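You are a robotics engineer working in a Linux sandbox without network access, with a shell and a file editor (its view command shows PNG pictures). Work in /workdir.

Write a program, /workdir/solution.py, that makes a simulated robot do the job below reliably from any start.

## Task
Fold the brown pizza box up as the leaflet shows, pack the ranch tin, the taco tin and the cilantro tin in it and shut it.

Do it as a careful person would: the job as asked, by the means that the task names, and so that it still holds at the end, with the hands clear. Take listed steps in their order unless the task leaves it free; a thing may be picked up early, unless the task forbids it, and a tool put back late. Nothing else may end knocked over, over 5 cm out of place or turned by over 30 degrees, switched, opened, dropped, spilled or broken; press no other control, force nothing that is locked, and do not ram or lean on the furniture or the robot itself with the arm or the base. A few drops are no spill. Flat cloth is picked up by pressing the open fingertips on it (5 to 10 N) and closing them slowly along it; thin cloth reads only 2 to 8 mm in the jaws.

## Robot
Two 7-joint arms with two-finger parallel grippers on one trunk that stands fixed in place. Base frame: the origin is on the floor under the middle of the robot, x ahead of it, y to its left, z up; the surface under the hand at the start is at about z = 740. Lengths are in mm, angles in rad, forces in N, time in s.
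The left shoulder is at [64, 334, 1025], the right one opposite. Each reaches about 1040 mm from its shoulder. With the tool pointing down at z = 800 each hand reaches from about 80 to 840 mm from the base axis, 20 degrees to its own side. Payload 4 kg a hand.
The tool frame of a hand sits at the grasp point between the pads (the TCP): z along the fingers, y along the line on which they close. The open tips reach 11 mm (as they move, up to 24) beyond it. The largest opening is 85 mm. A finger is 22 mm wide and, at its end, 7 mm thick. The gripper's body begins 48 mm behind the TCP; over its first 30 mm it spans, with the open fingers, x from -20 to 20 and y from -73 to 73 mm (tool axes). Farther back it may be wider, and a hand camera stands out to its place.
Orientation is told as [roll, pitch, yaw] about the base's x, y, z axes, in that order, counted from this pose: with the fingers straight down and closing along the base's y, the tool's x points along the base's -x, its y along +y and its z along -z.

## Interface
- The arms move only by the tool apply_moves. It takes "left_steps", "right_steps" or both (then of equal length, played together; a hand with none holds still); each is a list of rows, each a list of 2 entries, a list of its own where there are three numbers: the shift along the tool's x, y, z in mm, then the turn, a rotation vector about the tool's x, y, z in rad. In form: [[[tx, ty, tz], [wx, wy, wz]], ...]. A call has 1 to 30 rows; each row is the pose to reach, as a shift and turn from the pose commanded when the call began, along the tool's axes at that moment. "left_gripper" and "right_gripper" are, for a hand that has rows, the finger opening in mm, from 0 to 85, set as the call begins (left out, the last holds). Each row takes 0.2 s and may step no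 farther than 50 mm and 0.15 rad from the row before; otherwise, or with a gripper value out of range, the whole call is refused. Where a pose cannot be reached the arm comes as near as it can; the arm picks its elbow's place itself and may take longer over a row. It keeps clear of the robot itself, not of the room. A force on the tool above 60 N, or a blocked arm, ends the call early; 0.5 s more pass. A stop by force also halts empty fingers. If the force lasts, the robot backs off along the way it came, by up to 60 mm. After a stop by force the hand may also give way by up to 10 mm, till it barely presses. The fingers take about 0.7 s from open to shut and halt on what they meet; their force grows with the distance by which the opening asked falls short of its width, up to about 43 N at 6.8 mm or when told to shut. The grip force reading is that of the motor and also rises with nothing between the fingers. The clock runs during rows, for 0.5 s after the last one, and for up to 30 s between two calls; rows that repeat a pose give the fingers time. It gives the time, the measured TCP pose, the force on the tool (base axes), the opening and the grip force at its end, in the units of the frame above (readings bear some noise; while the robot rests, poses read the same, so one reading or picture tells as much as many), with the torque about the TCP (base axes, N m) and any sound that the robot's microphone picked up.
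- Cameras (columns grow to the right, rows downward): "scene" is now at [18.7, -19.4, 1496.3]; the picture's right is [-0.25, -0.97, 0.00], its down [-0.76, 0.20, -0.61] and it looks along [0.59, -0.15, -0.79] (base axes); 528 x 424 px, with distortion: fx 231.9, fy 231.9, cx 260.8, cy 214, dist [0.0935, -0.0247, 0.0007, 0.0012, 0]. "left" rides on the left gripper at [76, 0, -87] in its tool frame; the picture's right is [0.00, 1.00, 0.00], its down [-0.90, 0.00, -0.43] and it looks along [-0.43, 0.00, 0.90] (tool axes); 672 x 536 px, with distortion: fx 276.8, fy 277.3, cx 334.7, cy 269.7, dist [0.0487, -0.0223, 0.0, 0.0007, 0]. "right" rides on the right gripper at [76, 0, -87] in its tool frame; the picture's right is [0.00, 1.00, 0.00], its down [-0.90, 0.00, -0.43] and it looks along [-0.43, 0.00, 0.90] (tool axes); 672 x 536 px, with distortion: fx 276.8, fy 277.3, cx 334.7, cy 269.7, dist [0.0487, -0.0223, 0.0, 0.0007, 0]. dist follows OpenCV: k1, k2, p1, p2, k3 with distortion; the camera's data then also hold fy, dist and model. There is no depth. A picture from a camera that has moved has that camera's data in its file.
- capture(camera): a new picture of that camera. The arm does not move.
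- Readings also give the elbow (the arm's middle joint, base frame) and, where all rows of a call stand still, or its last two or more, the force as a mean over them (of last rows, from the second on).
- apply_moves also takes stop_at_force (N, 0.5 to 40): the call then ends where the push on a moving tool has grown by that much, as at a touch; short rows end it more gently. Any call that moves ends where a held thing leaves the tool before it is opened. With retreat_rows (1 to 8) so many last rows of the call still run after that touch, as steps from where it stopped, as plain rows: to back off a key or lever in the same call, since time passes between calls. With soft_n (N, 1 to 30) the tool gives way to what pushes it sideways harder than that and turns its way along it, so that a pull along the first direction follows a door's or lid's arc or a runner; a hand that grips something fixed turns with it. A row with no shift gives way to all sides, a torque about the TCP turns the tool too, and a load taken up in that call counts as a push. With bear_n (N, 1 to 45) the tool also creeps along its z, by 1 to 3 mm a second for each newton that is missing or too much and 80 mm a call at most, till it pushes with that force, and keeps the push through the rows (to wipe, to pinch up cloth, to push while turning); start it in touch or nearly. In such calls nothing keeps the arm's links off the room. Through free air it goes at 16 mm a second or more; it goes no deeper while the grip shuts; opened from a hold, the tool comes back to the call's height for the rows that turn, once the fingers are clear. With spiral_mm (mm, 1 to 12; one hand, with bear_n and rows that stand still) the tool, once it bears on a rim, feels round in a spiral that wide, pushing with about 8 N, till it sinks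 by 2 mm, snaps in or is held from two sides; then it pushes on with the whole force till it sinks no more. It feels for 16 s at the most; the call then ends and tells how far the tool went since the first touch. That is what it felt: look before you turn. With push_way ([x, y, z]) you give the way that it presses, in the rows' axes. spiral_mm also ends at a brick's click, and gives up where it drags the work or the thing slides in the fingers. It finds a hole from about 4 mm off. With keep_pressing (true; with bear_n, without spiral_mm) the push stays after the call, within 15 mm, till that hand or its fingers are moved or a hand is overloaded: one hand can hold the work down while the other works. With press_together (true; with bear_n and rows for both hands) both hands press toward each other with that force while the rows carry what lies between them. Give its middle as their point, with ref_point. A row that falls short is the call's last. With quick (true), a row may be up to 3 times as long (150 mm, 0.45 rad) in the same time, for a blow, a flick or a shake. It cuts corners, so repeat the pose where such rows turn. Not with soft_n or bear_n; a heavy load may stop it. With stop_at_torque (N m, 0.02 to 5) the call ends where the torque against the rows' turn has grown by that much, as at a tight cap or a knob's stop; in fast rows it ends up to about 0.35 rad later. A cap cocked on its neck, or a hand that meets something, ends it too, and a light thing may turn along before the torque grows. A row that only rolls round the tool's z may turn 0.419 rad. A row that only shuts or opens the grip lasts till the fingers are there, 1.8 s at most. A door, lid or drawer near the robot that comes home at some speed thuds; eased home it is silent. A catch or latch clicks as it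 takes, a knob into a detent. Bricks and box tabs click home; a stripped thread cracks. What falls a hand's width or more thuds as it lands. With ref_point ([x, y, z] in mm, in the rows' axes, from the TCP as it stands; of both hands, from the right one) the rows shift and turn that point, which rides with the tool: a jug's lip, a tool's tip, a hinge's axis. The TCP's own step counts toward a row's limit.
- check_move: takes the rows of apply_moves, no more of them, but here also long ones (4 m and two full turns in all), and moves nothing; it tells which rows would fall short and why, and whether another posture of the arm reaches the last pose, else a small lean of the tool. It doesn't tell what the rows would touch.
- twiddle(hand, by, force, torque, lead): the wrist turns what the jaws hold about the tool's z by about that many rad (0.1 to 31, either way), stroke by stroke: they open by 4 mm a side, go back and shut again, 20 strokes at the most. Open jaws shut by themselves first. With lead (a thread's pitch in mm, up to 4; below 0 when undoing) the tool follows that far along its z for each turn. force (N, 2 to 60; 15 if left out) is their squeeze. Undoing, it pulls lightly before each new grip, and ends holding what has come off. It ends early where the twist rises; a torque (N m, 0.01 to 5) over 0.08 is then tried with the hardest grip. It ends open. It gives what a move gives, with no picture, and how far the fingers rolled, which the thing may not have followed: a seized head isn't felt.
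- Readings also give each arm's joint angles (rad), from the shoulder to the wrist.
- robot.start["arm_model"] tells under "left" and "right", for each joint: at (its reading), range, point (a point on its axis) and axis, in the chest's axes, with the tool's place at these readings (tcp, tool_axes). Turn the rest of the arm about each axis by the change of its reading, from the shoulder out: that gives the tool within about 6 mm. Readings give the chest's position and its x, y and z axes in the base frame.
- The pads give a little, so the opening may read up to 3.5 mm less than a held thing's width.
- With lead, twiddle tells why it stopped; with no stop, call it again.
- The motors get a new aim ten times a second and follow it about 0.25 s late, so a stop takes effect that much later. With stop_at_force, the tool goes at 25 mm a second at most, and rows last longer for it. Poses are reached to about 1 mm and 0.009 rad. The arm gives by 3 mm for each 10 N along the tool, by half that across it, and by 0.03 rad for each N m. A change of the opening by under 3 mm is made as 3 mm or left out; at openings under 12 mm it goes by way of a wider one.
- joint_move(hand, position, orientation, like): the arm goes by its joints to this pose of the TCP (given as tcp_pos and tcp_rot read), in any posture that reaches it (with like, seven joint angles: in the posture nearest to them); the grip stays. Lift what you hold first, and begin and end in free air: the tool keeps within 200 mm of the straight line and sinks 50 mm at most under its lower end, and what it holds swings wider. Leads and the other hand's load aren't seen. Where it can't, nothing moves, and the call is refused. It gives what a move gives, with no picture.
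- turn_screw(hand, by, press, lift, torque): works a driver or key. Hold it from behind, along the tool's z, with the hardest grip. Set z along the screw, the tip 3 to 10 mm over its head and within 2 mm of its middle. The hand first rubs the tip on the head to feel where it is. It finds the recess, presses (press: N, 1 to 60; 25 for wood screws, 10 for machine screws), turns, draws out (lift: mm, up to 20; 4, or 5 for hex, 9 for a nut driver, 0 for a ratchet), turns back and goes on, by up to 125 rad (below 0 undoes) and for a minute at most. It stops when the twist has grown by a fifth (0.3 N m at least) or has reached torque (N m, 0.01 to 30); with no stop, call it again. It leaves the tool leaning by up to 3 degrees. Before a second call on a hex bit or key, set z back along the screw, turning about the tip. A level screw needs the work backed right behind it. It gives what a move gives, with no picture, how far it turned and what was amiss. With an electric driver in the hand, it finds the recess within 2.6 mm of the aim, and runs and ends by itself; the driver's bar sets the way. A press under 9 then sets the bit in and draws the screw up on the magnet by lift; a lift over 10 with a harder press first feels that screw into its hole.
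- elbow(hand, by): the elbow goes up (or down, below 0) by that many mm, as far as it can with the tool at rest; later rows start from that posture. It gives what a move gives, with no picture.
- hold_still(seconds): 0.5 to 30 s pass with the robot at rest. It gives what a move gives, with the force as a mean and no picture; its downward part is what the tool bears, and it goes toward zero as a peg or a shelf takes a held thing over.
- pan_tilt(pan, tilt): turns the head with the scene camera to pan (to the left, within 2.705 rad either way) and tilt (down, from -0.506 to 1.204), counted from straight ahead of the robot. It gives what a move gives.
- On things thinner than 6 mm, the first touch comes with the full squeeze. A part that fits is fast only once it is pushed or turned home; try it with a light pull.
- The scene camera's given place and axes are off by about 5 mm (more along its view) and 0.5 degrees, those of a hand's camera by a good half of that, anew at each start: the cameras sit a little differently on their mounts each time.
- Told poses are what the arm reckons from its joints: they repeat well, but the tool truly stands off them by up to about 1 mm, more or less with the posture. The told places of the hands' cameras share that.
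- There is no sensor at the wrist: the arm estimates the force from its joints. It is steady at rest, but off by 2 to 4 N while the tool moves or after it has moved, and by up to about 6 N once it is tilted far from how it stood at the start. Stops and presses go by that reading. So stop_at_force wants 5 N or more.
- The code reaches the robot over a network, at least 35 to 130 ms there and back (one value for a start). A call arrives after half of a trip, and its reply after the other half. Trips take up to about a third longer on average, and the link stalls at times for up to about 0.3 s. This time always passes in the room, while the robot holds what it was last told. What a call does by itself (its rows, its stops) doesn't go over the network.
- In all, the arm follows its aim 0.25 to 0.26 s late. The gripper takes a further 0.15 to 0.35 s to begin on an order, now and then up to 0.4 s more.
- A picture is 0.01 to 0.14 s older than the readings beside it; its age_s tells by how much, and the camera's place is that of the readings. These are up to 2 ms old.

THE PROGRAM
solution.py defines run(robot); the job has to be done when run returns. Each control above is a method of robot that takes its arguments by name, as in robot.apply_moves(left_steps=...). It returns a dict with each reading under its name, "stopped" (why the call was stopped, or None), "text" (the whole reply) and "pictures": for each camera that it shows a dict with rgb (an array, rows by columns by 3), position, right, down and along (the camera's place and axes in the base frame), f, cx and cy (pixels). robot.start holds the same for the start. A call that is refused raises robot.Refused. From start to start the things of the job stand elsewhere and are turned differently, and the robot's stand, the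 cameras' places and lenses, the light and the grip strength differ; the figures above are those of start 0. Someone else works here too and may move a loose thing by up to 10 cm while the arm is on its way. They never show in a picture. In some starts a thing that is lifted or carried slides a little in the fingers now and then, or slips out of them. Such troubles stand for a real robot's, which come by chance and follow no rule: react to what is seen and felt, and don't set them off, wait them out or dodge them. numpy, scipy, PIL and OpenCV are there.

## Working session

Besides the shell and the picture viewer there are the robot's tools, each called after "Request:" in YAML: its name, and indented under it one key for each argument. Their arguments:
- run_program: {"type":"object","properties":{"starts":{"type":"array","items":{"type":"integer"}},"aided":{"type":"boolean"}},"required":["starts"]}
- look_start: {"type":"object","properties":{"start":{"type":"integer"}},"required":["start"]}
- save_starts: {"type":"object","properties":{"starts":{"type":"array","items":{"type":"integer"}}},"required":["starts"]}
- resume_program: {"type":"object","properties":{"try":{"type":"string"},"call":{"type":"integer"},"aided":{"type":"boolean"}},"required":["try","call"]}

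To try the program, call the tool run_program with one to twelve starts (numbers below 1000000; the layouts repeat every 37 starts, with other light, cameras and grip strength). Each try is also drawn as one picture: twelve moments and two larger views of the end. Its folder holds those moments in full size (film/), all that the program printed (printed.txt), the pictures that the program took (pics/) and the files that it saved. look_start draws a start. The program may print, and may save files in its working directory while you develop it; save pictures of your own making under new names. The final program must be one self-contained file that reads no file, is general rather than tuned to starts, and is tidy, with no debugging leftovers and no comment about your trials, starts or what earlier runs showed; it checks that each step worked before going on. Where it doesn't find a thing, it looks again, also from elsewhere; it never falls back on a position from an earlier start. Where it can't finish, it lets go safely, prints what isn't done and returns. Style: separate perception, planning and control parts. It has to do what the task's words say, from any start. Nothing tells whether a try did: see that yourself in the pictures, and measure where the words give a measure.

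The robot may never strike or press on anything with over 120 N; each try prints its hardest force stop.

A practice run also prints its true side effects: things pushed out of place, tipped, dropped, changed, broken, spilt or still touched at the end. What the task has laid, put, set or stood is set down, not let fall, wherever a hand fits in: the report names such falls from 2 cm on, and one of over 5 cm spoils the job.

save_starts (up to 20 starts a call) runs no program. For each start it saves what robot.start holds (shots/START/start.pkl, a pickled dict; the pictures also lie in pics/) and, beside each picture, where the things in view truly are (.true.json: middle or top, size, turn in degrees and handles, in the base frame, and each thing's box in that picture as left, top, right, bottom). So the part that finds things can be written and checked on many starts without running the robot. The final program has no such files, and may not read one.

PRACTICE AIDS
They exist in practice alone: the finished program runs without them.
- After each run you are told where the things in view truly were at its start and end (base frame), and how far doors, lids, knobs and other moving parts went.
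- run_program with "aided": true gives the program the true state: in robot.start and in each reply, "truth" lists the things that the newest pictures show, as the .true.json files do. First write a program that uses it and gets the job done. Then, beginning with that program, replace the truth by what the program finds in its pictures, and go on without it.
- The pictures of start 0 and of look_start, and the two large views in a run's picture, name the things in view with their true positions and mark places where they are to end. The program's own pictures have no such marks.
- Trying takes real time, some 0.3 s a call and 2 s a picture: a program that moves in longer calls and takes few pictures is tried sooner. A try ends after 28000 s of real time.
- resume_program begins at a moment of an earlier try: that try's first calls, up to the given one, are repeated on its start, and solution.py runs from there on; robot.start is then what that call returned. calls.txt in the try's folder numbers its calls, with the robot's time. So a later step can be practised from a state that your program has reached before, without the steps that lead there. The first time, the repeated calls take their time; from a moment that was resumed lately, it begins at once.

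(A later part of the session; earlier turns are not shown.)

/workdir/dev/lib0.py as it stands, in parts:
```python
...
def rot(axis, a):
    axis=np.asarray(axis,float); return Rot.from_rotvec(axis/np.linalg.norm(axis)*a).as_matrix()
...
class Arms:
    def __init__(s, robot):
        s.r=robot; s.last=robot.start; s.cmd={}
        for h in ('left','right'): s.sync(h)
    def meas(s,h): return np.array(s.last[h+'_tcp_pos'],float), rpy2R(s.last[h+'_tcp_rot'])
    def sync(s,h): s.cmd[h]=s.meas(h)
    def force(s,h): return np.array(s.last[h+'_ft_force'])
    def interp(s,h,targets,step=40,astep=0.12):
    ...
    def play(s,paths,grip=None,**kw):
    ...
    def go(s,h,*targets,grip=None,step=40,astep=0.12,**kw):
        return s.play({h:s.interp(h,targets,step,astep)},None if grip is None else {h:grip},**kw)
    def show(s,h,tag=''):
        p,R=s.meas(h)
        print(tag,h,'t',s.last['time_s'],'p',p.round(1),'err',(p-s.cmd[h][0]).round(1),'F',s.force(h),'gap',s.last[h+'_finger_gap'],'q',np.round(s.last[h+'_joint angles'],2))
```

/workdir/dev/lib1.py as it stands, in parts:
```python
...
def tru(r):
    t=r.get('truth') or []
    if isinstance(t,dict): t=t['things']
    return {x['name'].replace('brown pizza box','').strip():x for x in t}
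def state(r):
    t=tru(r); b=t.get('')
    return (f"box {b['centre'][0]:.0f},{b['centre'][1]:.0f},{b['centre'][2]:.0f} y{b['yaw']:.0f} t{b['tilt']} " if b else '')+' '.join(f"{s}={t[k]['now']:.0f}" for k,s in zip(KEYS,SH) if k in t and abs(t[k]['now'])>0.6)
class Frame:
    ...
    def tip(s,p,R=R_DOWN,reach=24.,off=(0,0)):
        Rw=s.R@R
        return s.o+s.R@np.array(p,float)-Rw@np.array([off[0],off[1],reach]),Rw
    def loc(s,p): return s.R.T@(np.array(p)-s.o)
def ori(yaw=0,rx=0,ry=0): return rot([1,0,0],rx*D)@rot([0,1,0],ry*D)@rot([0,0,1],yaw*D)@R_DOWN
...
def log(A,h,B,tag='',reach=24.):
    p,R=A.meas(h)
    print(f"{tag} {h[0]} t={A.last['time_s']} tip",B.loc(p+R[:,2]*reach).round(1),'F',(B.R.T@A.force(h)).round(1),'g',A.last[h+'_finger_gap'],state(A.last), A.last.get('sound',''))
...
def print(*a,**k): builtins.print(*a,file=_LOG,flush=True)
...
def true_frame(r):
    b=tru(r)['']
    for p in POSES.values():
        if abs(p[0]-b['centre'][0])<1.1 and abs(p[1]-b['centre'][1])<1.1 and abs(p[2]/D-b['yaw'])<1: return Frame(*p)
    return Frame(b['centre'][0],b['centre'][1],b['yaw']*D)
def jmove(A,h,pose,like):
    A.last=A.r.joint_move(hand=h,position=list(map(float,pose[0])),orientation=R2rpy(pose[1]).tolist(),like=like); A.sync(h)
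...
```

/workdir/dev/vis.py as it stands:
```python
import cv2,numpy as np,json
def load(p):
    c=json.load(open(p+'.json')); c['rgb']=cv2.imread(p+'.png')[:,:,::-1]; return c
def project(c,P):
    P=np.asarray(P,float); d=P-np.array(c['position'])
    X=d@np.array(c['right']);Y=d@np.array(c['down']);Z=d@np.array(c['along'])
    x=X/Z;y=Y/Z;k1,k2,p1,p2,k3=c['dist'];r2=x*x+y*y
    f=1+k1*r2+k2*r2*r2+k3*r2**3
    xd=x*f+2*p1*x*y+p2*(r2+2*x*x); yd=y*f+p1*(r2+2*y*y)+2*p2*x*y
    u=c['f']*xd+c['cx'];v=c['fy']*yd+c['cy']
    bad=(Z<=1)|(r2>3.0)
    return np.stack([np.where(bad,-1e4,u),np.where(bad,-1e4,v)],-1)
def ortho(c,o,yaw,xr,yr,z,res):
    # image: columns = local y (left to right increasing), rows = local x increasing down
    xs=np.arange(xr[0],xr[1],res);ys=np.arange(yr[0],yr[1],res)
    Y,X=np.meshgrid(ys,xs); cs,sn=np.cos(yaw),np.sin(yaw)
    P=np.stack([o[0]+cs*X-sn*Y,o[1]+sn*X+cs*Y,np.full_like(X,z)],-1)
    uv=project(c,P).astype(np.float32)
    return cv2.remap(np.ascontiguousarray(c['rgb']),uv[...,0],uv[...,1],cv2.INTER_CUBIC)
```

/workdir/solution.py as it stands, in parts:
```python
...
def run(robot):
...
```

Request:
resume_program:
  try: "runs/008_start18"
  call: 22
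  aided: true

```text
start 18: the program ran to its end; ended at 90 s after 15 calls; force stops 0; side effects: kit box is still touched; picture: runs/009_start18/film.png
truly, at the start (base frame, mm): brown pizza box middle [532.0, -86.0, 741.0], turned -1.0 degrees; ranch tin middle [535.0, -361.0, 758.0], turned -102.0 degrees; brown pizza box inside top [532.0, -85.0, 743.0], turned -1.0 degrees; taco tin middle [626.0, -355.0, 758.0], turned -95.0 degrees; cilantro tin middle [714.0, -382.0, 758.0], turned -88.0 degrees; brown pizza box left side middle [416.0, -84.0, 741.0], turned to 0.0 degrees (shut 90.0, open 0.0); brown pizza box left back ear middle [418.0, 26.0, 741.0], turned to 0.0 degrees (shut 90.0, open 0.0); seasoning board middle [626.0, -363.0, 744.0], turned -97.0 degrees; brown pizza box left front ear middle [414.0, -197.0, 741.0], turned to -0.0 degrees (shut 90.0, open 0.0); brown pizza box back wall middle [534.0, 25.0, 741.0], turned to -0.0 degrees (shut 90.0, open 0.0); brown pizza box inner wall middle [529.0, -253.0, 741.0], turned to 0.0 degrees (shut 90.0, open 0.0); brown pizza box left lid wing middle [430.0, 136.0, 741.0], turned to 0.0 degrees (shut 90.0, open 0.0); brown pizza box wall top middle [530.0, -226.0, 741.0], turned to -0.0 degrees (shut 90.0, open 0.0); brown pizza box front wall middle [530.0, -198.0, 741.0], turned to -0.0 degrees (shut 90.0, open 0.0); brown pizza box lid middle [536.0, 131.0, 741.0], turned to 0.0 degrees (shut 90.0, open 0.0); brown pizza box right side middle [648.0, -88.0, 741.0], turned to 0.0 degrees (shut 90.0, open 0.0)
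truly, at the end (base frame, mm): brown pizza box middle [545.0, -91.0, 741.0], turned 0.0 degrees; ranch tin middle [535.0, -361.0, 758.0], turned -102.0 degrees; brown pizza box inside top [545.0, -89.0, 743.0], turned 0.0 degrees; taco tin middle [626.0, -355.0, 758.0], turned -95.0 degrees; cilantro tin middle [714.0, -382.0, 758.0], turned -88.0 degrees; brown pizza box left side middle [447.0, -90.0, 765.0], turned to 74.7 degrees (shut 90.0, open 0.0); brown pizza box right side middle [661.0, -92.0, 742.0], turned to 0.2 degrees (shut 90.0, open 0.0); brown pizza box back wall middle [546.0, 20.0, 741.0], turned to 0.3 degrees (shut 90.0, open 0.0); brown pizza box right back ear middle [662.0, 19.0, 742.0], turned to 0.3 degrees (shut 90.0, open 0.0); brown pizza box left back ear middle [444.0, 21.0, 764.0], turned to -7.3 degrees (shut 90.0, open 0.0); brown pizza box left front ear middle [442.0, -202.0, 764.0], turned to -7.3 degrees (shut 90.0, open 0.0); brown pizza box front wall middle [544.0, -202.0, 742.0], turned to -0.0 degrees (shut 90.0, open 0.0); brown pizza box right front ear middle [660.0, -204.0, 742.0], turned to -0.0 degrees (shut 90.0, open 0.0); brown pizza box wall top middle [543.0, -230.0, 742.0], turned to -0.0 degrees (shut 90.0, open 0.0); brown pizza box lid middle [546.0, 126.0, 742.0], turned to -0.2 degrees (shut 90.0, open 0.0); brown pizza box right lid wing middle [653.0, 129.0, 742.0], turned to 0.0 degrees (shut 90.0, open 0.0)
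truly, parts that move: brown pizza box left side turns from 90 (shut) to 0 (open) degrees: 0 at the start, 0 to 143.5 on the way, 74.7 at the end; brown pizza box left back ear turns from 90 (shut) to 0 (open) degrees: 0 at the start, -16.7 to 0.1 on the way, -7.3 at the end; brown pizza box left front ear turns from 90 (shut) to 0 (open) degrees: -0 at the start, -16.7 to -0 on the way, -7.3 at the end; brown pizza box back wall turns from 90 (shut) to 0 (open) degrees: -0 at the start, -0 to 0.3 on the way, 0.3 at the end; brown pizza box inner wall turns from 90 (shut) to 0 (open) degrees: 0 at the start, 0 to 0 on the way, -0 at the end; brown pizza box left lid wing turns from 90 (shut) to 0 (open) degrees: 0 at the start, 0 to 0 on the way, 0 at the end; brown pizza box wall top turns from 90 (shut) to 0 (open) degrees: -0 at the start, -0 to -0 on the way, -0 at the end; brown pizza box front wall turns from 90 (shut) to 0 (open) degrees: -0 at the start, -0 to -0 on the way, -0 at the end
```

```bash
cd /workdir; ./L | cut -c1-120
```

```text
/workdir/runs/009_start18
to70 r t=58.0 tip [-118.6    0.4   38. ] F [-4.1 -2.   4.9] g 0.0 box 545,-91,741 y0 t0 Ls=72 
   off r t=59.7 tip [-148.1    0.5    0.1] F [ 1.6 -0.7  3.3] g 0.0 box 545,-91,741 y0 t0 Ls=34 
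to90 r t=62.1 tip [-101.6    0.4   39.7] F [-4.4 -0.  -0.1] g 0.0 box 545,-91,741 y0 t0 Ls=94 
   off r t=63.7 tip [-142.9    1.3   14.9] F [ 1.  -0.4  3.1] g 0.0 box 545,-91,741 y0 t0 Ls=46 
to110 r t=66.8 tip [-87.1   0.7  38.6] F [-4.3 -2.9  0.8] g 0.0 box 545,-91,741 y0 t0 Ls=115 
   off r t=68.4 tip [-132.1    0.4   28.5] F [ 0.2 -1.6  2. ] g 0.0 box 545,-91,741 y0 t0 Ls=57 
to130 r t=71.2 tip [-74.2   0.7  33.3] F [-5.2 -3.1  1.4] g 0.0 box 545,-91,741 y0 t0 Ls=134 
   off r t=72.9 tip [-118.1    0.9   37.2] F [-0.2 -1.6  2.1] g 0.0 box 545,-91,741 y0 t0 Ls=73 
to150 r t=75.3 tip [-69.3   1.1  27.2] F [-14.   -3.6  13.9] g 0.0 box 545,-91,741 y0 t0 Ls=144 Lfe=-17 Lbe=-17 
   off r t=77.7 tip [-100.7    1.2   40.8] F [-0.9 -0.9  1.7] g 0.0 box 545,-91,741 y0 t0 Ls=95 Lfe=-7 Lbe=-7 
   off r t=78.7 tip [-154.9    0.8   39.1] F [0.7 0.7 0.5] g 0.0 box 545,-91,741 y0 t0 Ls=75 Lfe=-7 Lbe=-7 
wait r t=89.3 tip [-154.7    1.2   39.2] F [0.9 1.  0.3] g 0.0 box 545,-91,741 y0 t0 Ls=75 Lfe=-7 Lbe=-7 
```

```bash
cd /workdir
python3 -c "
import sys; sys.path.insert(0,'dev')
from vis import *
P=json.load(open('dev/poses.json'))
ims=[]
for s in range(36):
    c=load(f'shots/{s}/pics/000_scene')
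    o=ortho(c,(0,0),0,(250,1050),(-700,600),741,5)[::-1,::-1,::-1].copy()
    o=cv2.convertScaleAbs(o,alpha=1.4)
    for x in (400,600,800): cv2.line(o,(0,int((1050-x)/5)),(10,int((1050-x)/5)),(0,0,255))
    cv2.drawMarker(o,(int(600/5),int((1050-560)/5)),(0,0,255),0,6)
    cv2.putText(o,str(s),(15,15),0,0.5,(0,255,255)); ims.append(o)
cv2.imwrite('v/a.png',np.vstack([np.hstack(ims[i*6:i*6+6]) for i in range(6)]))
"
```

```text
(no output)
```

View /workdir/v/a.png

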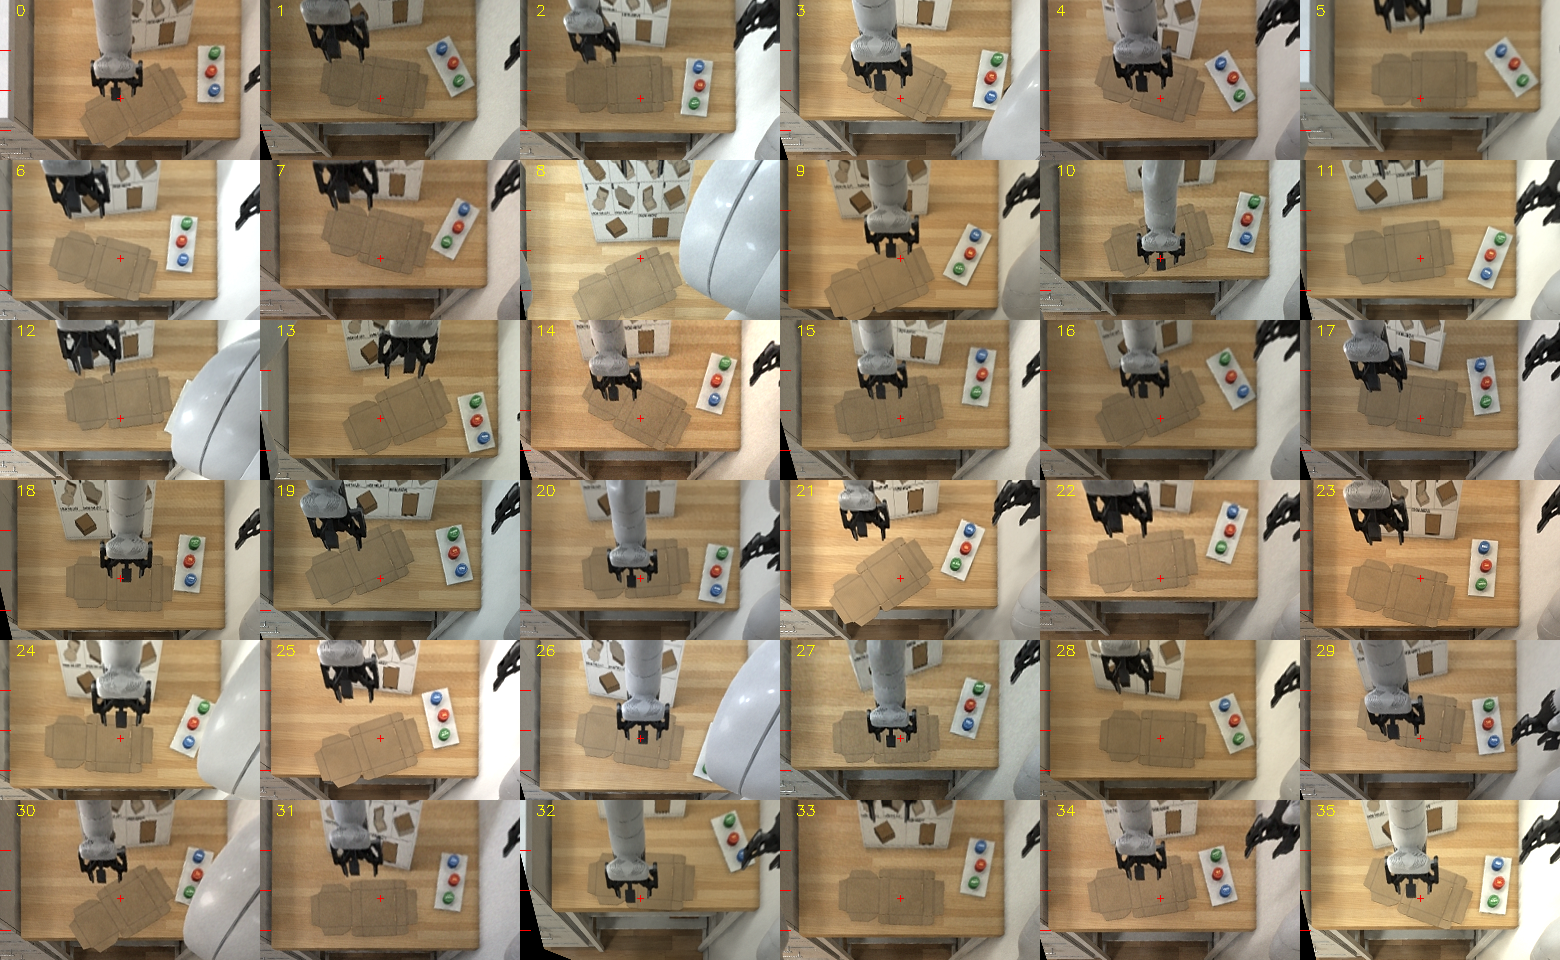

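```bash
cd /workdir; cat > dev/lib2.py <<'EOF'
PIV={'left side':(-91.4,0),'right side':(91.4,0),'front wall':(0,-86.6),'back wall':(0,86.6)}
def refit(A,B=None):
    t=tru(A.last); b=t['']
    a=[(0,0),(0,1.8)]; w=[b['centre'][:2],t['inside']['top'][:2] if 'inside' in t else b['centre'][:2]]
    for k,v in PIV.items():
        if k in t: a.append(v); w.append(t[k]['pivot'][:2])
    a=np.array(a,float); w=np.array(w,float); a0=a-a.mean(0); w0=w-w.mean(0)
    y=np.arctan2((a0[:,0]*w0[:,1]-a0[:,1]*w0[:,0]).sum(),(a0*w0).sum()) if len(a)>3 else b['yaw']*D
    o=w.mean(0)-rot([0,0,1],y)[:2,:2]@a.mean(0)
    return Frame(o[0],o[1],y)
def reach_of(g): return 11+13*np.sqrt(max(0,1-(g/85.)**2))**1.0 if g<85 else 11.
def spin(B,p,y0,y1,reach=24,**k):
    n=int(abs(y1-y0)//60)+1
    return [B.tip(p,ori(y,**k),reach) for y in np.linspace(y0,y1,n+1)[1:]]
def hold(A,h,B,p,R,n,reach=11,grip=85):
    p=np.array([p[0],p[1],3.])
    A.go(h,B.tip(p+[0,0,75],R,reach),B.tip(p+[0,0,1.5],R,reach),grip=grip,step=30)
    way=(A.cmd[h][1].T@[0,0,-1.]).tolist()
    A.go(h,*[A.cmd[h]]*6,bear_n=n,keep_pressing=True,push_way=way); log(A,h,B,'hold',reach)
def unhold(A,h,up=80):
    A.sync(h); p,R=A.cmd[h]
    A.go(h,(p+[0,0,12],R),(p+[0,0,up],R))
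def lift_edge(A,h,B,hinge,d,L,R,half,N,th1=36,zt=0.5):
    """hinge: xy of the crease point, d: unit push direction (toward the crease), L: length"""
    d=np.array([d[0],d[1],0.]); H=np.array([hinge[0],hinge[1],0.]); up=np.array([0,0,1.])
    s=H-d*(L+half+7)
    A.go(h,B.tip(s+up*75,R),B.tip(s+up*4,R),grip=0,step=30)
    A.go(h,B.tip(s-up*5,R),stop_at_force=5,step=2); log(A,h,B,'touch')
    z=B.loc(A.meas(h)[0]+A.meas(h)[1][:,2]*24)[2]
    A.go(h,B.tip(H-d*(L+half-7)+up*(z+zt),R),step=3); log(A,h,B,'edge')
    dw=B.R@d
    for i in range(4):
        f=-A.force(h)@dw
        if f>N-2: break
        p,Rc=A.cmd[h]; A.go(h,(p+dw*np.clip((N-f)*0.9,0,9),Rc),step=3); log(A,h,B,' load')
    p,Rc=A.cmd[h]
    path=[(p+dw*(L*(1-np.cos(a))+np.interp(a,[0,15*D,36*D],[0.5,2,-3]))+up*L*np.sin(a),Rc) for a in np.linspace(0,th1*D,11)[1:]]
    A.go(h,*path); log(A,h,B,' lifted')
def side_path(th):
    a=th*D
    if th<=90: return -49.6*np.cos(a)-1.5*np.sin(a), np.interp(th,[36,60,90],[30,34,38])
    r=np.interp(th,[90,135],[37,40])
    return -r*np.cos(a)-1.5*np.sin(a),1.5+r*np.sin(a)-1.5*np.cos(a)
def fold_side(A,B,sx,y,R,half):
    lift_edge(A,'right',B,(sx*91.4,y),(-sx,0),49.6,R,half,18)
    B=refit(A)
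    P=lambda t:B.tip([sx*(91.4-side_path(t)[0]+half),y,side_path(t)[1]],R)
    A.go('right',*[P(t) for t in (45,55,65,78,90,102,114,126,134,138)]); log(A,'right',B,'over')
    A.go('right',*[P(t) for t in (120,100,80)],B.tip([sx*135,y,45],R),B.tip([sx*135,y,85],R)); log(A,'right',B,'off')
    return B
EOF
cat dev/lib0.py dev/lib1.py dev/lib2.py > solution.py; cat >> solution.py <<'EOF'
def run(robot):
    A=Arms(robot)
    B=true_frame(robot.start)
    A.play({'right':A.interp('right',[B.tip([60,-200,200],ori(45)),B.tip([155,-30,120],ori(90))]),'left':A.interp('left',[B.tip([-55,20,120],ori(0))])},{'right':0}); A.show('right'); A.show('left')
    hold(A,'left',B,(-55,20),ori(0),42)
    A.last=dict(A.last,truth=robot.capture(camera='right')['truth'])
    B=fold_side(A,refit(A),1,-10,ori(90),7); A.show('right')
    A.go('right',B.tip([100,-200,120],ori(90)))
    unhold(A,'left')
    A.play({'left':A.interp('left',spin(B,[55,20,100],0,180)),'right':A.interp('right',[B.tip([-155,-200,120],ori(90))])}); A.show('left')
    hold(A,'left',B,(55,20),ori(180),42)
    A.last=dict(A.last,truth=robot.capture(camera='right')['truth'])
    B=fold_side(A,refit(A),-1,-10,ori(90),7); A.show('right')
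    A.go('right',B.tip([-100,-200,120],ori(90)))
    unhold(A,'left')
    B=refit(A)
    hold(A,'left',B,(0,230),ori(180),15); A.show('left')
    print(state(robot.capture(camera='scene')))
EOF
```

```text
(no output)
```

Request:
run_program:
  starts: [18]
  aided: true

```text
start 18: the program ran to its end; ended at 66 s after 32 calls; force stops 0; side effects: kit box lid is still touched; picture: runs/010_start18/film.png
truly, at the start (base frame, mm): brown pizza box middle [532.0, -86.0, 741.0], turned -1.0 degrees; ranch tin middle [535.0, -361.0, 758.0], turned -102.0 degrees; brown pizza box inside top [532.0, -85.0, 743.0], turned -1.0 degrees; taco tin middle [626.0, -355.0, 758.0], turned -95.0 degrees; cilantro tin middle [714.0, -382.0, 758.0], turned -88.0 degrees; brown pizza box left side middle [416.0, -84.0, 741.0], turned to 0.0 degrees (shut 90.0, open 0.0); brown pizza box left back ear middle [418.0, 26.0, 741.0], turned to 0.0 degrees (shut 90.0, open 0.0); seasoning board middle [626.0, -363.0, 744.0], turned -97.0 degrees; brown pizza box left front ear middle [414.0, -197.0, 741.0], turned to -0.0 degrees (shut 90.0, open 0.0); brown pizza box back wall middle [534.0, 25.0, 741.0], turned to -0.0 degrees (shut 90.0, open 0.0); brown pizza box inner wall middle [529.0, -253.0, 741.0], turned to 0.0 degrees (shut 90.0, open 0.0); brown pizza box left lid wing middle [430.0, 136.0, 741.0], turned to 0.0 degrees (shut 90.0, open 0.0); brown pizza box wall top middle [530.0, -226.0, 741.0], turned to -0.0 degrees (shut 90.0, open 0.0); brown pizza box front wall middle [530.0, -198.0, 741.0], turned to -0.0 degrees (shut 90.0, open 0.0); brown pizza box lid middle [536.0, 131.0, 741.0], turned to 0.0 degrees (shut 90.0, open 0.0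); brown pizza box right side middle [648.0, -88.0, 741.0], turned to 0.0 degrees (shut 90.0, open 0.0)
truly, at the end (base frame, mm): brown pizza box middle [536.0, -90.0, 742.0], turned -1.0 degrees; ranch tin middle [535.0, -361.0, 758.0], turned -102.0 degrees; brown pizza box inside top [536.0, -88.0, 743.0], turned -1.0 degrees; taco tin middle [626.0, -355.0, 758.0], turned -95.0 degrees; cilantro tin middle [714.0, -382.0, 758.0], turned -88.0 degrees; brown pizza box lid middle [541.0, 128.0, 741.0], turned to 0.1 degrees (shut 90.0, open 0.0); brown pizza box lid flap middle [543.0, 229.0, 742.0], turned to 1.2 degrees (shut 90.0, open 0.0); brown pizza box left lid wing middle [435.0, 133.0, 742.0], turned to 0.4 degrees (shut 90.0, open 0.0); brown pizza box right lid wing middle [647.0, 128.0, 742.0], turned to 0.4 degrees (shut 90.0, open 0.0); brown pizza box back wall middle [538.0, 22.0, 742.0], turned to -0.1 degrees (shut 90.0, open 0.0); brown pizza box left back ear middle [422.0, 24.0, 742.0], turned to 0.4 degrees (shut 90.0, open 0.0); brown pizza box right back ear middle [653.0, 19.0, 749.0], turned to 0.1 degrees (shut 90.0, open 0.0); brown pizza box left front ear middle [417.0, -199.0, 742.0], turned to 0.0 degrees (shut 90.0, open 0.0); brown pizza box inner wall middle [532.0, -256.0, 742.0], turned to -0.0 degrees (shut 90.0, open 0.0); brown pizza box wall top middle [532.0, -229.0, 742.0], turned to -0.0 degrees (shut 90.0, open 0.0); brown pizza box front wall middle [533.0, -201.0, 742.0], turned to 0.0 degrees (shut 90.0, open 0.0)
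truly, parts that move: brown pizza box left side turns from 90 (shut) to 0 (open) degrees: 0 at the start, 0 to 0.2 on the way, 0.2 at the end; brown pizza box left back ear turns from 90 (shut) to 0 (open) degrees: 0 at the start, 0 to 0.4 on the way, 0.4 at the end; brown pizza box left front ear turns from 90 (shut) to 0 (open) degrees: -0 at the start, -0 to -0 on the way, 0 at the end; brown pizza box back wall turns from 90 (shut) to 0 (open) degrees: -0 at the start, -0.1 to 0.3 on the way, -0.1 at the end; brown pizza box inner wall turns from 90 (shut) to 0 (open) degrees: 0 at the start, 0 to 0 on the way, -0 at the end; brown pizza box left lid wing turns from 90 (shut) to 0 (open) degrees: 0 at the start, 0 to 0.4 on the way, 0.4 at the end; brown pizza box wall top turns from 90 (shut) to 0 (open) degrees: -0 at the start, -0 to -0 on the way, -0 at the end; brown pizza box front wall turns from 90 (shut) to 0 (open) degrees: -0 at the start, -0 to -0 on the way, 0 at the end
```

```bash
cd /workdir; ./L | cut -c1-140
```

```text
/workdir/runs/010_start18
 right t 4.1 p [ 686.3 -118.8  884. ] err [-0.3  0.4  0. ] F [-0.8 -2.8  0.3] gap 0.0 q [ 0.4   0.99  0.24  0.78 -0.2   1.38 -1.82]
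 left t 4.1 p [477.8 -65.3 884.2] err [0.3 0.3 0.2] F [-0.6  2.2  1. ] gap 85.1 q [ 0.8   0.76  0.1   1.26 -0.08  1.12  2.46]
hold l t=7.5 tip [-54.5  19.6   1.5] F [-11.7  10.2  41.7] g 86.1 box 532,-87,741 y-1 t0  
touch r t=11.9 tip [155.7  -9.9  -0.1] F [-2.4 -1.3  2.9] g 0.0 box 533,-87,741 y-1 t0  
edge r t=13.5 tip [145.6 -10.4   2.2] F [8.7 0.  1. ] g 0.0 box 533,-87,741 y-1 t0 Rs=2 
 load r t=14.7 tip [144.4 -10.8   5.2] F [16.7  1.6  1.4] g 0.0 box 533,-87,741 y-1 t0 Rs=6 
 lifted r t=17.3 tip [131.9 -11.3  33.5] F [ 9.  -2.1  2.2] g 0.0 box 532,-87,741 y-1 t0 Rs=43 
over r t=20.0 tip [ 69.  -10.4  29. ] F [ 1.1 -1.7  1.2] g 0.0 box 533,-88,741 y-1 t0 Rs=17 
off r t=21.6 tip [135.2 -10.6  84.8] F [ 0.  -2.6 -0.2] g 0.0 box 533,-88,741 y-1 t0 Rs=17 
 right t 21.6 p [ 667.4 -100.4  848.8] err [ 0.3 -0.7 -0.2] F [ 0.  -2.6 -0.2] gap 0.0 q [ 0.45  0.99  0.25  0.91 -0.22  1.27 -1.84]
 left t 31.4 p [587.  -65.5 838.9] err [ -0.7   2.9 -25.1] F [0.  0.3 0.4] gap 85.1 q [ 0.88  1.09  0.72  0.87 -0.65  1.37 -0.33]
hold l t=34.9 tip [55.7 21.7  1.5] F [-12.3   8.5  42.3] g 86.1 box 535,-89,741 y-1 t0 Rs=17 
touch r t=38.7 tip [-156.7  -18.7   68.3] F [0.3 0.  0.5] g 0.0 box 535,-89,741 y-1 t0 Rs=17 
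edge r t=45.3 tip [-141.8  -19.8  141.3] F [ 0.3 -0.9  1.2] g 0.0 box 536,-90,741 y-1 t0 Rs=17 
 load r t=46.5 tip [-132.5  -19.1  141.8] F [ 0.2 -3.4  1.5] g 0.0 box 536,-90,741 y-1 t0 Rs=17 
 load r t=47.7 tip [-123.2  -19.   141.8] F [ 1.  -3.6  1.5] g 0.0 box 536,-90,741 y-1 t0 Rs=17 
 load r t=48.9 tip [-114.6  -19.6  141.4] F [ 2.1 -2.   0.6] g 0.0 box 536,-90,741 y-1 t0 Rs=17 
 load r t=50.1 tip [-106.3  -19.2  141.8] F [ 2.9 -2.2  2.1] g 0.0 box 536,-90,741 y-1 t0 Rs=17 
 lifted r t=52.4 tip [-102.2  -19.3  160.9] F [ 0.7 -1.6  0.8] g 0.0 box 536,-90,741 y-1 t0 Rs=17 
over r t=56.3 tip [-72.3 -19.3  92.3] F [ 1.9 -0.6  0.6] g 0.0 box 537,-90,741 y-1 t0 Rs=17 
off r t=58.0 tip [-138.4  -18.9  148.2] F [ 0.9 -0.9  2.5] g 0.0 box 537,-90,741 y-1 t0 Rs=17 
 right t 58.0 p [ 397.3 -105.8  912.2] err [-3.7 -8.9 63.2] F [ 0.9 -0.9  2.5] gap 0.0 q [ 0.98  0.41  0.55  1.87 -0.26  0.93 -1.9 ]
hold l t=65.6 tip [ -3.7 233.1   2.1] F [-3.6  0.7 15.3] g 85.8 box 536,-90,742 y-1 t0 flap=1 
 left t 65.6 p [538.1 143.7 753.1] err [0. 0. 0.] F [-3.6  0.8 15.3] gap 85.8 q [ 0.73  0.92  0.62  1.62 -0.67  0.84  0.19]
box 536,-90,742 y-1 t0 flap=1
```

```bash
cd /workdir; ls runs/010_start18/film; python3 -c "
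import cv2,glob,numpy as np
f=sorted(glob.glob('runs/010_start18/film/*'))
ims=[cv2.imread(x) for x in (f[2],f[6],f[8])]
cv2.imwrite('v/a.png',np.hstack(ims))"
```

```text
00_0s.png
01_6s.png
02_12s.png
03_17s.png
04_23s.png
05_31s.png
06_45s.png
07_52s.png
08_58s.png
09_64s.png
10_66s.png
11_66s.png
```

View /workdir/v/a.png

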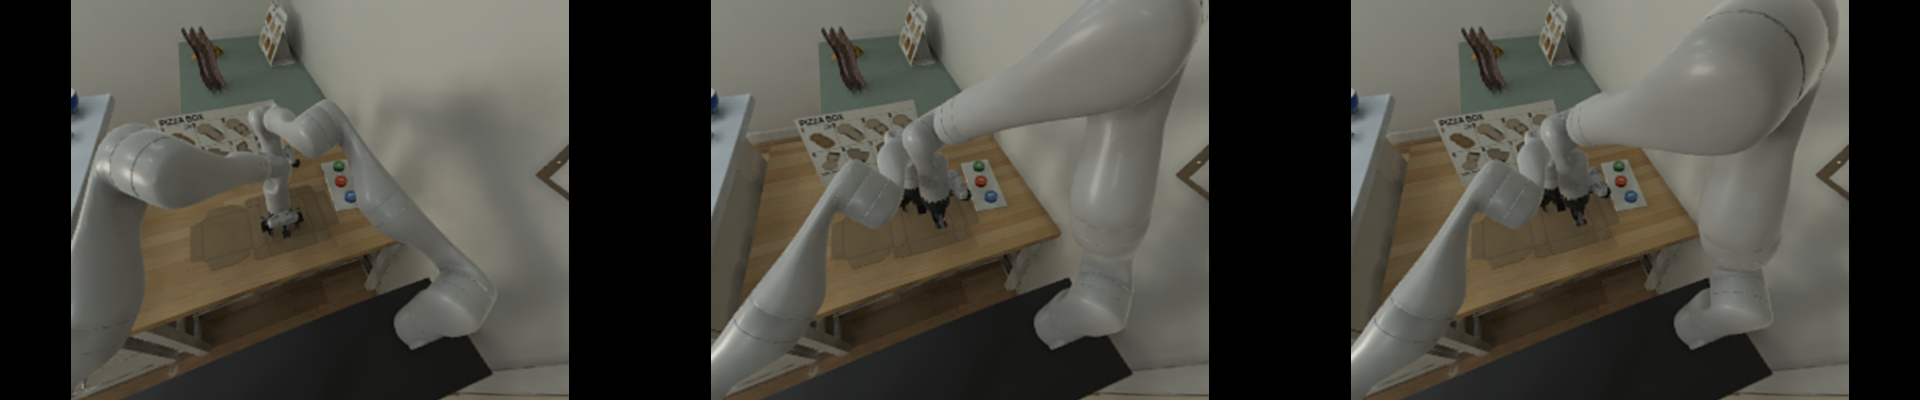

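```bash
cd /workdir; cat > dev/kin.py <<'EOF'
class Kin:
    def __init__(s,start,h):
        m=start['arm_model'][h]; s.at=np.array(m['at']); s.ax=np.array(m['axis']); s.ax/=np.linalg.norm(s.ax,axis=1)[:,None]
        o=np.array(start['chest position']); s.pt=np.array(m['point'])+o; s.tcp=np.array(m['tcp'])+o
        u,_,v=np.linalg.svd(np.array(m['tool_axes']).T); s.R=u@v; s.rng=np.array(m['range'])
    def fk(s,q):
        R=np.eye(3); t=np.zeros(3); pts=[];axs=[]
        for a,p,d in zip(s.ax,s.pt,np.asarray(q)-s.at):
            pts.append(R@p+t); axs.append(R@a); Q=Rot.from_rotvec(a*d).as_matrix()
            t=t+R@(p-Q@p); R=R@Q
        return R@s.tcp+t,R@s.R,np.array(pts),np.array(axs)
    def ik(s,pose,q3=-0.3):
        p,R=pose; free=[0,1,3,4,5,6]
        q=np.array([0.4,0.7,q3,1.3,0,1.1,0.])
        _,R0,_,ax=s.fk(q); q[6]=Rot.from_matrix(R@R0.T).as_rotvec()@ax[6]
        for i in range(60):
            p0,R0,pt,ax=s.fk(q)
            e=np.r_[(p-p0)/300,Rot.from_matrix(R@R0.T).as_rotvec()]
            if np.linalg.norm(e)<1e-4: break
            J=np.vstack([np.cross(ax,p0-pt).T/300,ax.T])[:,free]
            dq=J.T@np.linalg.solve(J@J.T+1e-3*np.eye(6),e); q[free]+=dq*min(1,0.4/np.abs(dq).max())
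        q[6]=(q[6]+np.pi)%(2*np.pi)-np.pi
        return q,np.linalg.norm(e)
EOF
cat > dev/t1.py <<'EOF'
import os; os.chdir('/tmp')
exec(open('/workdir/dev/lib0.py').read()); exec(open('/workdir/dev/lib1.py').read()); exec(open('/workdir/dev/kin.py').read()); print=builtins.print
s=pickle.load(open('/workdir/shots/18/start.pkl','rb'))
K={h:Kin(s,h) for h in('left','right')}
def segd(a,b,c,d):
    t=np.linspace(0,1,40)[:,None]; return np.linalg.norm((a+t*(b-a))[:,None]-(c+t*(d-c))[None],axis=2).min()
def clear(ql,qr):
    L=K['left'].fk(ql);R=K['right'].fk(qr)
    sl=[L[2][1],L[2][3],L[2][5],L[0]-L[1][:,2]*80]; sr=[R[2][1],R[2][3],R[2][5],R[0]-R[1][:,2]*80]
    return np.array([[segd(sl[i],sl[i+1],sr[j],sr[j+1]) for j in range(3)] for i in range(3)]).round()
if __name__=='__main__':
  print(K['left'].fk([0.88,1.09,0.72,0.87,-0.65,1.37,-0.33])[2][[3,5]].round())
  print(clear([0.88,1.09,0.72,0.87,-0.65,1.37,-0.33],[0.98,0.41,0.55,1.87,-0.26,0.93,-1.9]))
  for bx in (440,560,660):
    B=Frame(bx,0,0)
    for q3 in (0,-0.4,-0.8):
      ql,e=K['left'].ik(B.tip([0,30,3],ori(270,-15),11),q3)
      print(bx,q3,'L',ql.round(2),round(e,3),K['left'].fk(ql)[2][3].round())
      for x in(-150,-70,150):
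        qr,e=K['right'].ik(B.tip([x,0,3],ori(90,15)),q3); c=clear(ql,qr)
        print('    R',x,qr.round(2),round(e,3),K['right'].fk(qr)[2][3].round(),c[:2].min(),c[:,:2].min(),c[2,2])
EOF
python3 dev/t1.py
```

```text
[[ 304.   45. 1216.]
 [ 592.  -61. 1146.]]
[[332. 179. 181.]
 [332. 118. 112.]
 [513. 213. 196.]]
440 0 L [ 0.52  0.76  0.    1.89 -0.58  0.42 -1.56] 0.0 [ 315.  192. 1330.]
    R -150 [ 0.81  0.62  0.    2.23 -1.08  0.2  -1.32] 0.0 [ 233. -156. 1367.] 242.0 247.0 171.0
    R -70 [ 0.66  0.68  0.    2.04 -0.68  0.33 -1.6 ] 0.0 [ 272. -171. 1352.] 202.0 208.0 107.0
    R 150 [ 0.43  0.95  0.    1.32 -0.34  0.79 -1.77] 0.0 [ 374. -192. 1268.] 242.0 247.0 171.0
440 -0.4 L [ 0.25  0.81 -0.4   1.88  0.17  0.36 -2.24] 0.0 [ 355.  261. 1317.]
    R -150 [ 0.52  0.67 -0.4   2.22  0.6   0.12 -2.97] 0.0 [ 289. -206. 1356.] 242.0 247.0 171.0
    R -70 [ 0.38  0.73 -0.4   2.03  0.22  0.27 -2.45] 0.0 [ 321. -231. 1340.] 202.0 208.0 107.0
    R 150 [ 0.23  1.   -0.4   1.31  0.14  0.76 -2.1 ] 0.0 [ 405. -257. 1254.] 242.0 247.0 171.0
440 -0.8 L [ 0.01  0.95 -0.8   1.87  0.88  0.52 -2.86] 0.0 [ 400.  333. 1273.]
    R -150 [ 0.25  0.81 -0.8   2.21  1.35  0.38  2.6 ] 0.0 [ 354. -262. 1318.] 242.0 247.0 171.0
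    R -70 [ 0.13  0.87 -0.8   2.02  1.01  0.45  3.12] 0.0 [ 377. -295. 1300.] 202.0 208.0 107.0
    R 150 [ 0.05  1.12 -0.8   1.3   0.63  0.86 -2.42] 0.0 [ 436. -317. 1213.] 242.0 247.0 171.0
560 0 L [ 0.41  0.91  0.    1.49 -0.39  0.68 -1.68] 0.0 [ 367.  204. 1284.]
    R -150 [ 0.61  0.72  0.    1.93 -0.57  0.4  -1.66] 0.0 [ 291. -177. 1342.] 242.0 246.0 171.0
    R -70 [ 0.51  0.81  0.    1.68 -0.44  0.56 -1.72] 0.0 [ 328. -185. 1316.] 202.0 208.0 107.0
    R 150 [ 0.36  1.23  0.    0.67 -0.27  1.16 -1.83] 0.0 [ 433. -197. 1166.] 242.0 242.0 171.0
560 -0.4 L [ 0.18  0.96 -0.4   1.48  0.14  0.64 -2.08] 0.0 [ 398.  273. 1269.]
    R -150 [ 0.33  0.77 -0.4   1.92  0.18  0.35 -2.34] 0.0 [ 336. -240. 1329.] 242.0 247.0 171.0
    R -70 [ 0.27  0.86 -0.4   1.67  0.14  0.52 -2.21] 0.0 [ 367. -252. 1302.] 202.0 208.0 107.0
    R 150 [ 0.25  1.26 -0.4   0.66  0.15  1.15 -1.98] 0.0 [ 449. -237. 1156.] 242.0 246.0 171.0
560 -0.8 L [-0.01  1.08 -0.8   1.47  0.68  0.75 -2.48] 0.0 [ 430.  341. 1226.]
    R -150 [ 0.09  0.91 -0.8   1.91  0.89  0.51 -2.97] 0.0 [ 387. -307. 1288.] 242.0 247.0 171.0
    R -70 [ 0.05  0.99 -0.8   1.66  0.74  0.65 -2.68] 0.0 [ 409. -320. 1260.] 202.0 208.0 107.0
    R 150 [ 0.17  1.33 -0.8   0.65  0.57  1.2  -2.13] 0.0 [ 463. -270. 1130.] 242.0 247.0 171.0
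660 0 L [ 0.34  1.09  0.    1.05 -0.31  0.94 -1.74] 0.0 [ 412.  209. 1221.]
    R -150 [ 0.49  0.83  0.    1.62 -0.41  0.6  -1.73] 0.0 [ 337. -187. 1308.] 238.0 242.0 171.0
    R -70 [ 0.43  0.95  0.    1.32 -0.34  0.79 -1.77] 0.0 [ 374. -192. 1268.] 202.0 208.0 107.0
    R 150 [ 0.31  1.65  0.   -0.3  -0.23  1.68 -1.93] 0.168 [ 461. -206.  992.] 229.0 230.0 141.0
660 -0.4 L [ 0.18  1.13 -0.4   1.04  0.14  0.92 -2.  ] 0.0 [ 434.  268. 1207.]
    R -150 [ 0.25  0.88 -0.4   1.61  0.14  0.57 -2.18] 0.0 [ 375. -254. 1294.] 242.0 247.0 171.0
    R -70 [ 0.23  1.   -0.4   1.31  0.14  0.76 -2.1 ] 0.0 [ 405. -257. 1254.] 202.0 208.0 107.0
    R 150 [ 0.36  1.64 -0.4  -0.28  0.16  1.67 -1.86] 0.17 [ 455. -187.  999.] 228.0 227.0 138.0
660 -0.8 L [ 0.04  1.23 -0.8   1.03  0.6   1.   -2.24] 0.0 [ 455.  320. 1170.]
    R -150 [ 0.05  1.01 -0.8   1.6   0.71  0.69 -2.63] 0.0 [ 415. -321. 1251.] 242.0 247.0 171.0
    R -70 [ 0.05  1.12 -0.8   1.3   0.63  0.86 -2.42] 0.0 [ 436. -317. 1213.] 202.0 208.0 107.0
    R 150 [ 0.34  1.56 -0.8  -0.07  0.53  1.54 -1.87] 0.186 [ 459. -197. 1036.] 229.0 231.0 139.0
```

```bash
cd /workdir; python3 - <<'EOF'
s=open('dev/lib2.py').read()
s=s[:s.index('def reach_of')]+'''
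def reach_of(g): return 11+np.sqrt(57.5**2-(g/2-5.6)**2)-44.1
CORNER=(11,0)
def tipof(A,h,B,reach=24,off=CORNER):
    p,R=A.meas(h); return B.loc(p+R@[off[0],off[1],reach])
def lg(A,h,B,tag,reach=24,off=CORNER):
    print(f"{tag} {h[0]} t={A.last['time_s']} tip",tipof(A,h,B,reach,off).round(1),'F',(B.R.T@A.force(h)).round(1),'g',A.last[h+'_finger_gap'],state(A.last),' '.join(l for l in A.last['text'].split('\\n') if 'sound' in l or 'heard' in l or 'click' in l or 'short' in l)[:200])
def see(A,cam):
    A.last=dict(A.last,truth=A.r.capture(camera=cam)['truth']); print('  see',cam,state(A.last))
def posture(A,h,pose,q3=-0.3):
    q,e=A.K[h].ik(pose,q3); jmove(A,h,pose,q.tolist()); A.show(h)
def hold(A,h,B,p,R,n,grip=50,off=CORNER,high=75):
    p=np.array([p[0],p[1],3.]); reach=reach_of(grip)
    A.go(h,B.tip(p+[0,0,high],R,reach,off),B.tip(p+[0,0,1.0],R,reach,off),grip=grip,step=30)
    way=(A.cmd[h][1].T@[0,0,-1.]).tolist()
    A.go(h,*[A.cmd[h]]*6,bear_n=n,keep_pressing=True,push_way=way); lg(A,h,B,'hold',reach,off)
def unhold(A,h,up=80):
    A.sync(h); p,R=A.cmd[h]
    A.go(h,(p+[0,0,12],R),(p+[0,0,up],R))
def lift_edge(A,h,B,hinge,d,L,R,half,N,th1=46,off=CORNER,back=20):
    d=np.array([d[0],d[1],0.]); H=np.array([hinge[0],hinge[1],0.]); up=np.array([0,0,1.])
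    T=lambda p:B.tip(p,R,24,off)
    s=H-d*(L+half+6)
    A.go(h,T(s+up*75),T(s+up*3),grip=0,step=30)
    A.go(h,T(s-up*4),stop_at_force=5,step=2); lg(A,h,B,'touch',24,off)
    z=tipof(A,h,B,24,off)[2]
    A.go(h,T(H-d*(L+half-N*0.5)+up*(z+0.2)),step=3); lg(A,h,B,'edge',24,off)
    dw=B.R@d
    for i in range(4):
        f=-A.force(h)@dw
        if f>N-2: break
        p,Rc=A.cmd[h]; A.go(h,(p+dw*np.clip((N-f)*0.9,0,9),Rc),step=3); lg(A,h,B,' load',24,off)
    p,Rc=A.cmd[h]; a0=np.arcsin(np.clip((tipof(A,h,B,24,off)[2]-z)/L,0,0.5))
    arc=lambda a:(p+dw*L*(np.cos(a0)-np.cos(a))+up*L*(np.sin(a)-np.sin(a0))+(dw*np.cos(a)-up*np.sin(a))*np.interp(a,[a0,15*D,46*D],[0,2,2]),Rc)
    A.go(h,*[arc(a) for a in np.linspace(a0,th1*D,9)[1:]]); lg(A,h,B,' lifted',24,off)
    A.go(h,arc(th1*D*0.75),arc(th1*D*0.5),T(s+up*L*np.sin(th1*D*0.5)),T(s+up*(z+2))); lg(A,h,B,' let go',24,off)
def side_path(th):
    a=th*D
    if th<=90: return -49.6*np.cos(a)-1.5*np.sin(a), 1.5+49.6*np.sin(a)-15
    r=np.interp(th,[90,135],[35,38])
    return -r*np.cos(a)-1.5*np.sin(a),1.5+r*np.sin(a)-1.5*np.cos(a)
def fold_side(A,B,sx,y,y2,R,half):
    lift_edge(A,'right',B,(sx*91.4,y),(-sx,0),49.6,R,half,17)
    B=refit(A)
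    P=lambda t,pre:B.tip([sx*(91.4-side_path(t)[0]+half-pre),y2,max(2,side_path(t)[1])],R,24,CORNER)
    A.go('right',P(18,-5),P(18,0),P(18,4),*[P(t,4) for t in (25,35,45,55,65,78,90,102,114,126)],P(134,2),P(138,2)); lg(A,'right',B,'over')
    A.go('right',*[P(t,0) for t in (120,100,80,60)],B.tip([sx*135,y2,85],R,24,CORNER)); lg(A,'right',B,'off')
    return B
RL=ori(270,-15); RR=ori(90,15)
'''
open('dev/lib2.py','w').write(s)
s=open('dev/lib0.py').read()
s=s.replace("for h in ('left','right'): s.sync(h)","for h in ('left','right'): s.sync(h)\n        s.K={h:Kin(robot.start,h) for h in ('left','right')} if 'arm_model' in robot.start else None")
open('dev/lib0.py','w').write(s)
EOF
cat > mk <<'EOF'
#!/bin/bash
cd /workdir; cat dev/lib0.py dev/lib1.py dev/kin.py dev/lib2.py > solution.py; cat >> solution.py; python3 -m py_compile solution.py; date
EOF
chmod +x mk; ./mk <<'EOF'
def run(robot):
    A=Arms(robot)
    B=true_frame(robot.start)
    posture(A,'left',B.tip([0,60,130],RL,11))
    posture(A,'right',B.tip([130,-60,130],RR))
    hold(A,'left',B,(0,30),RL,42)
    see(A,'right')
    B=fold_side(A,refit(A),1,10,-30,RR,7); A.show('right')
    A.go('right',B.tip([100,-90,100],RR),B.tip([-155,-90,100],RR))
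    see(A,'right')
    B=fold_side(A,refit(A),-1,10,-30,RR,7); A.show('right')
    A.go('right',B.tip([-100,-150,120],RR))
    unhold(A,'left')
    B=refit(A)
    hold(A,'left',B,(0,240),RL,15,85); A.show('left')
    see(A,'scene')
EOF
```

```text
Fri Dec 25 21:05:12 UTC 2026
```

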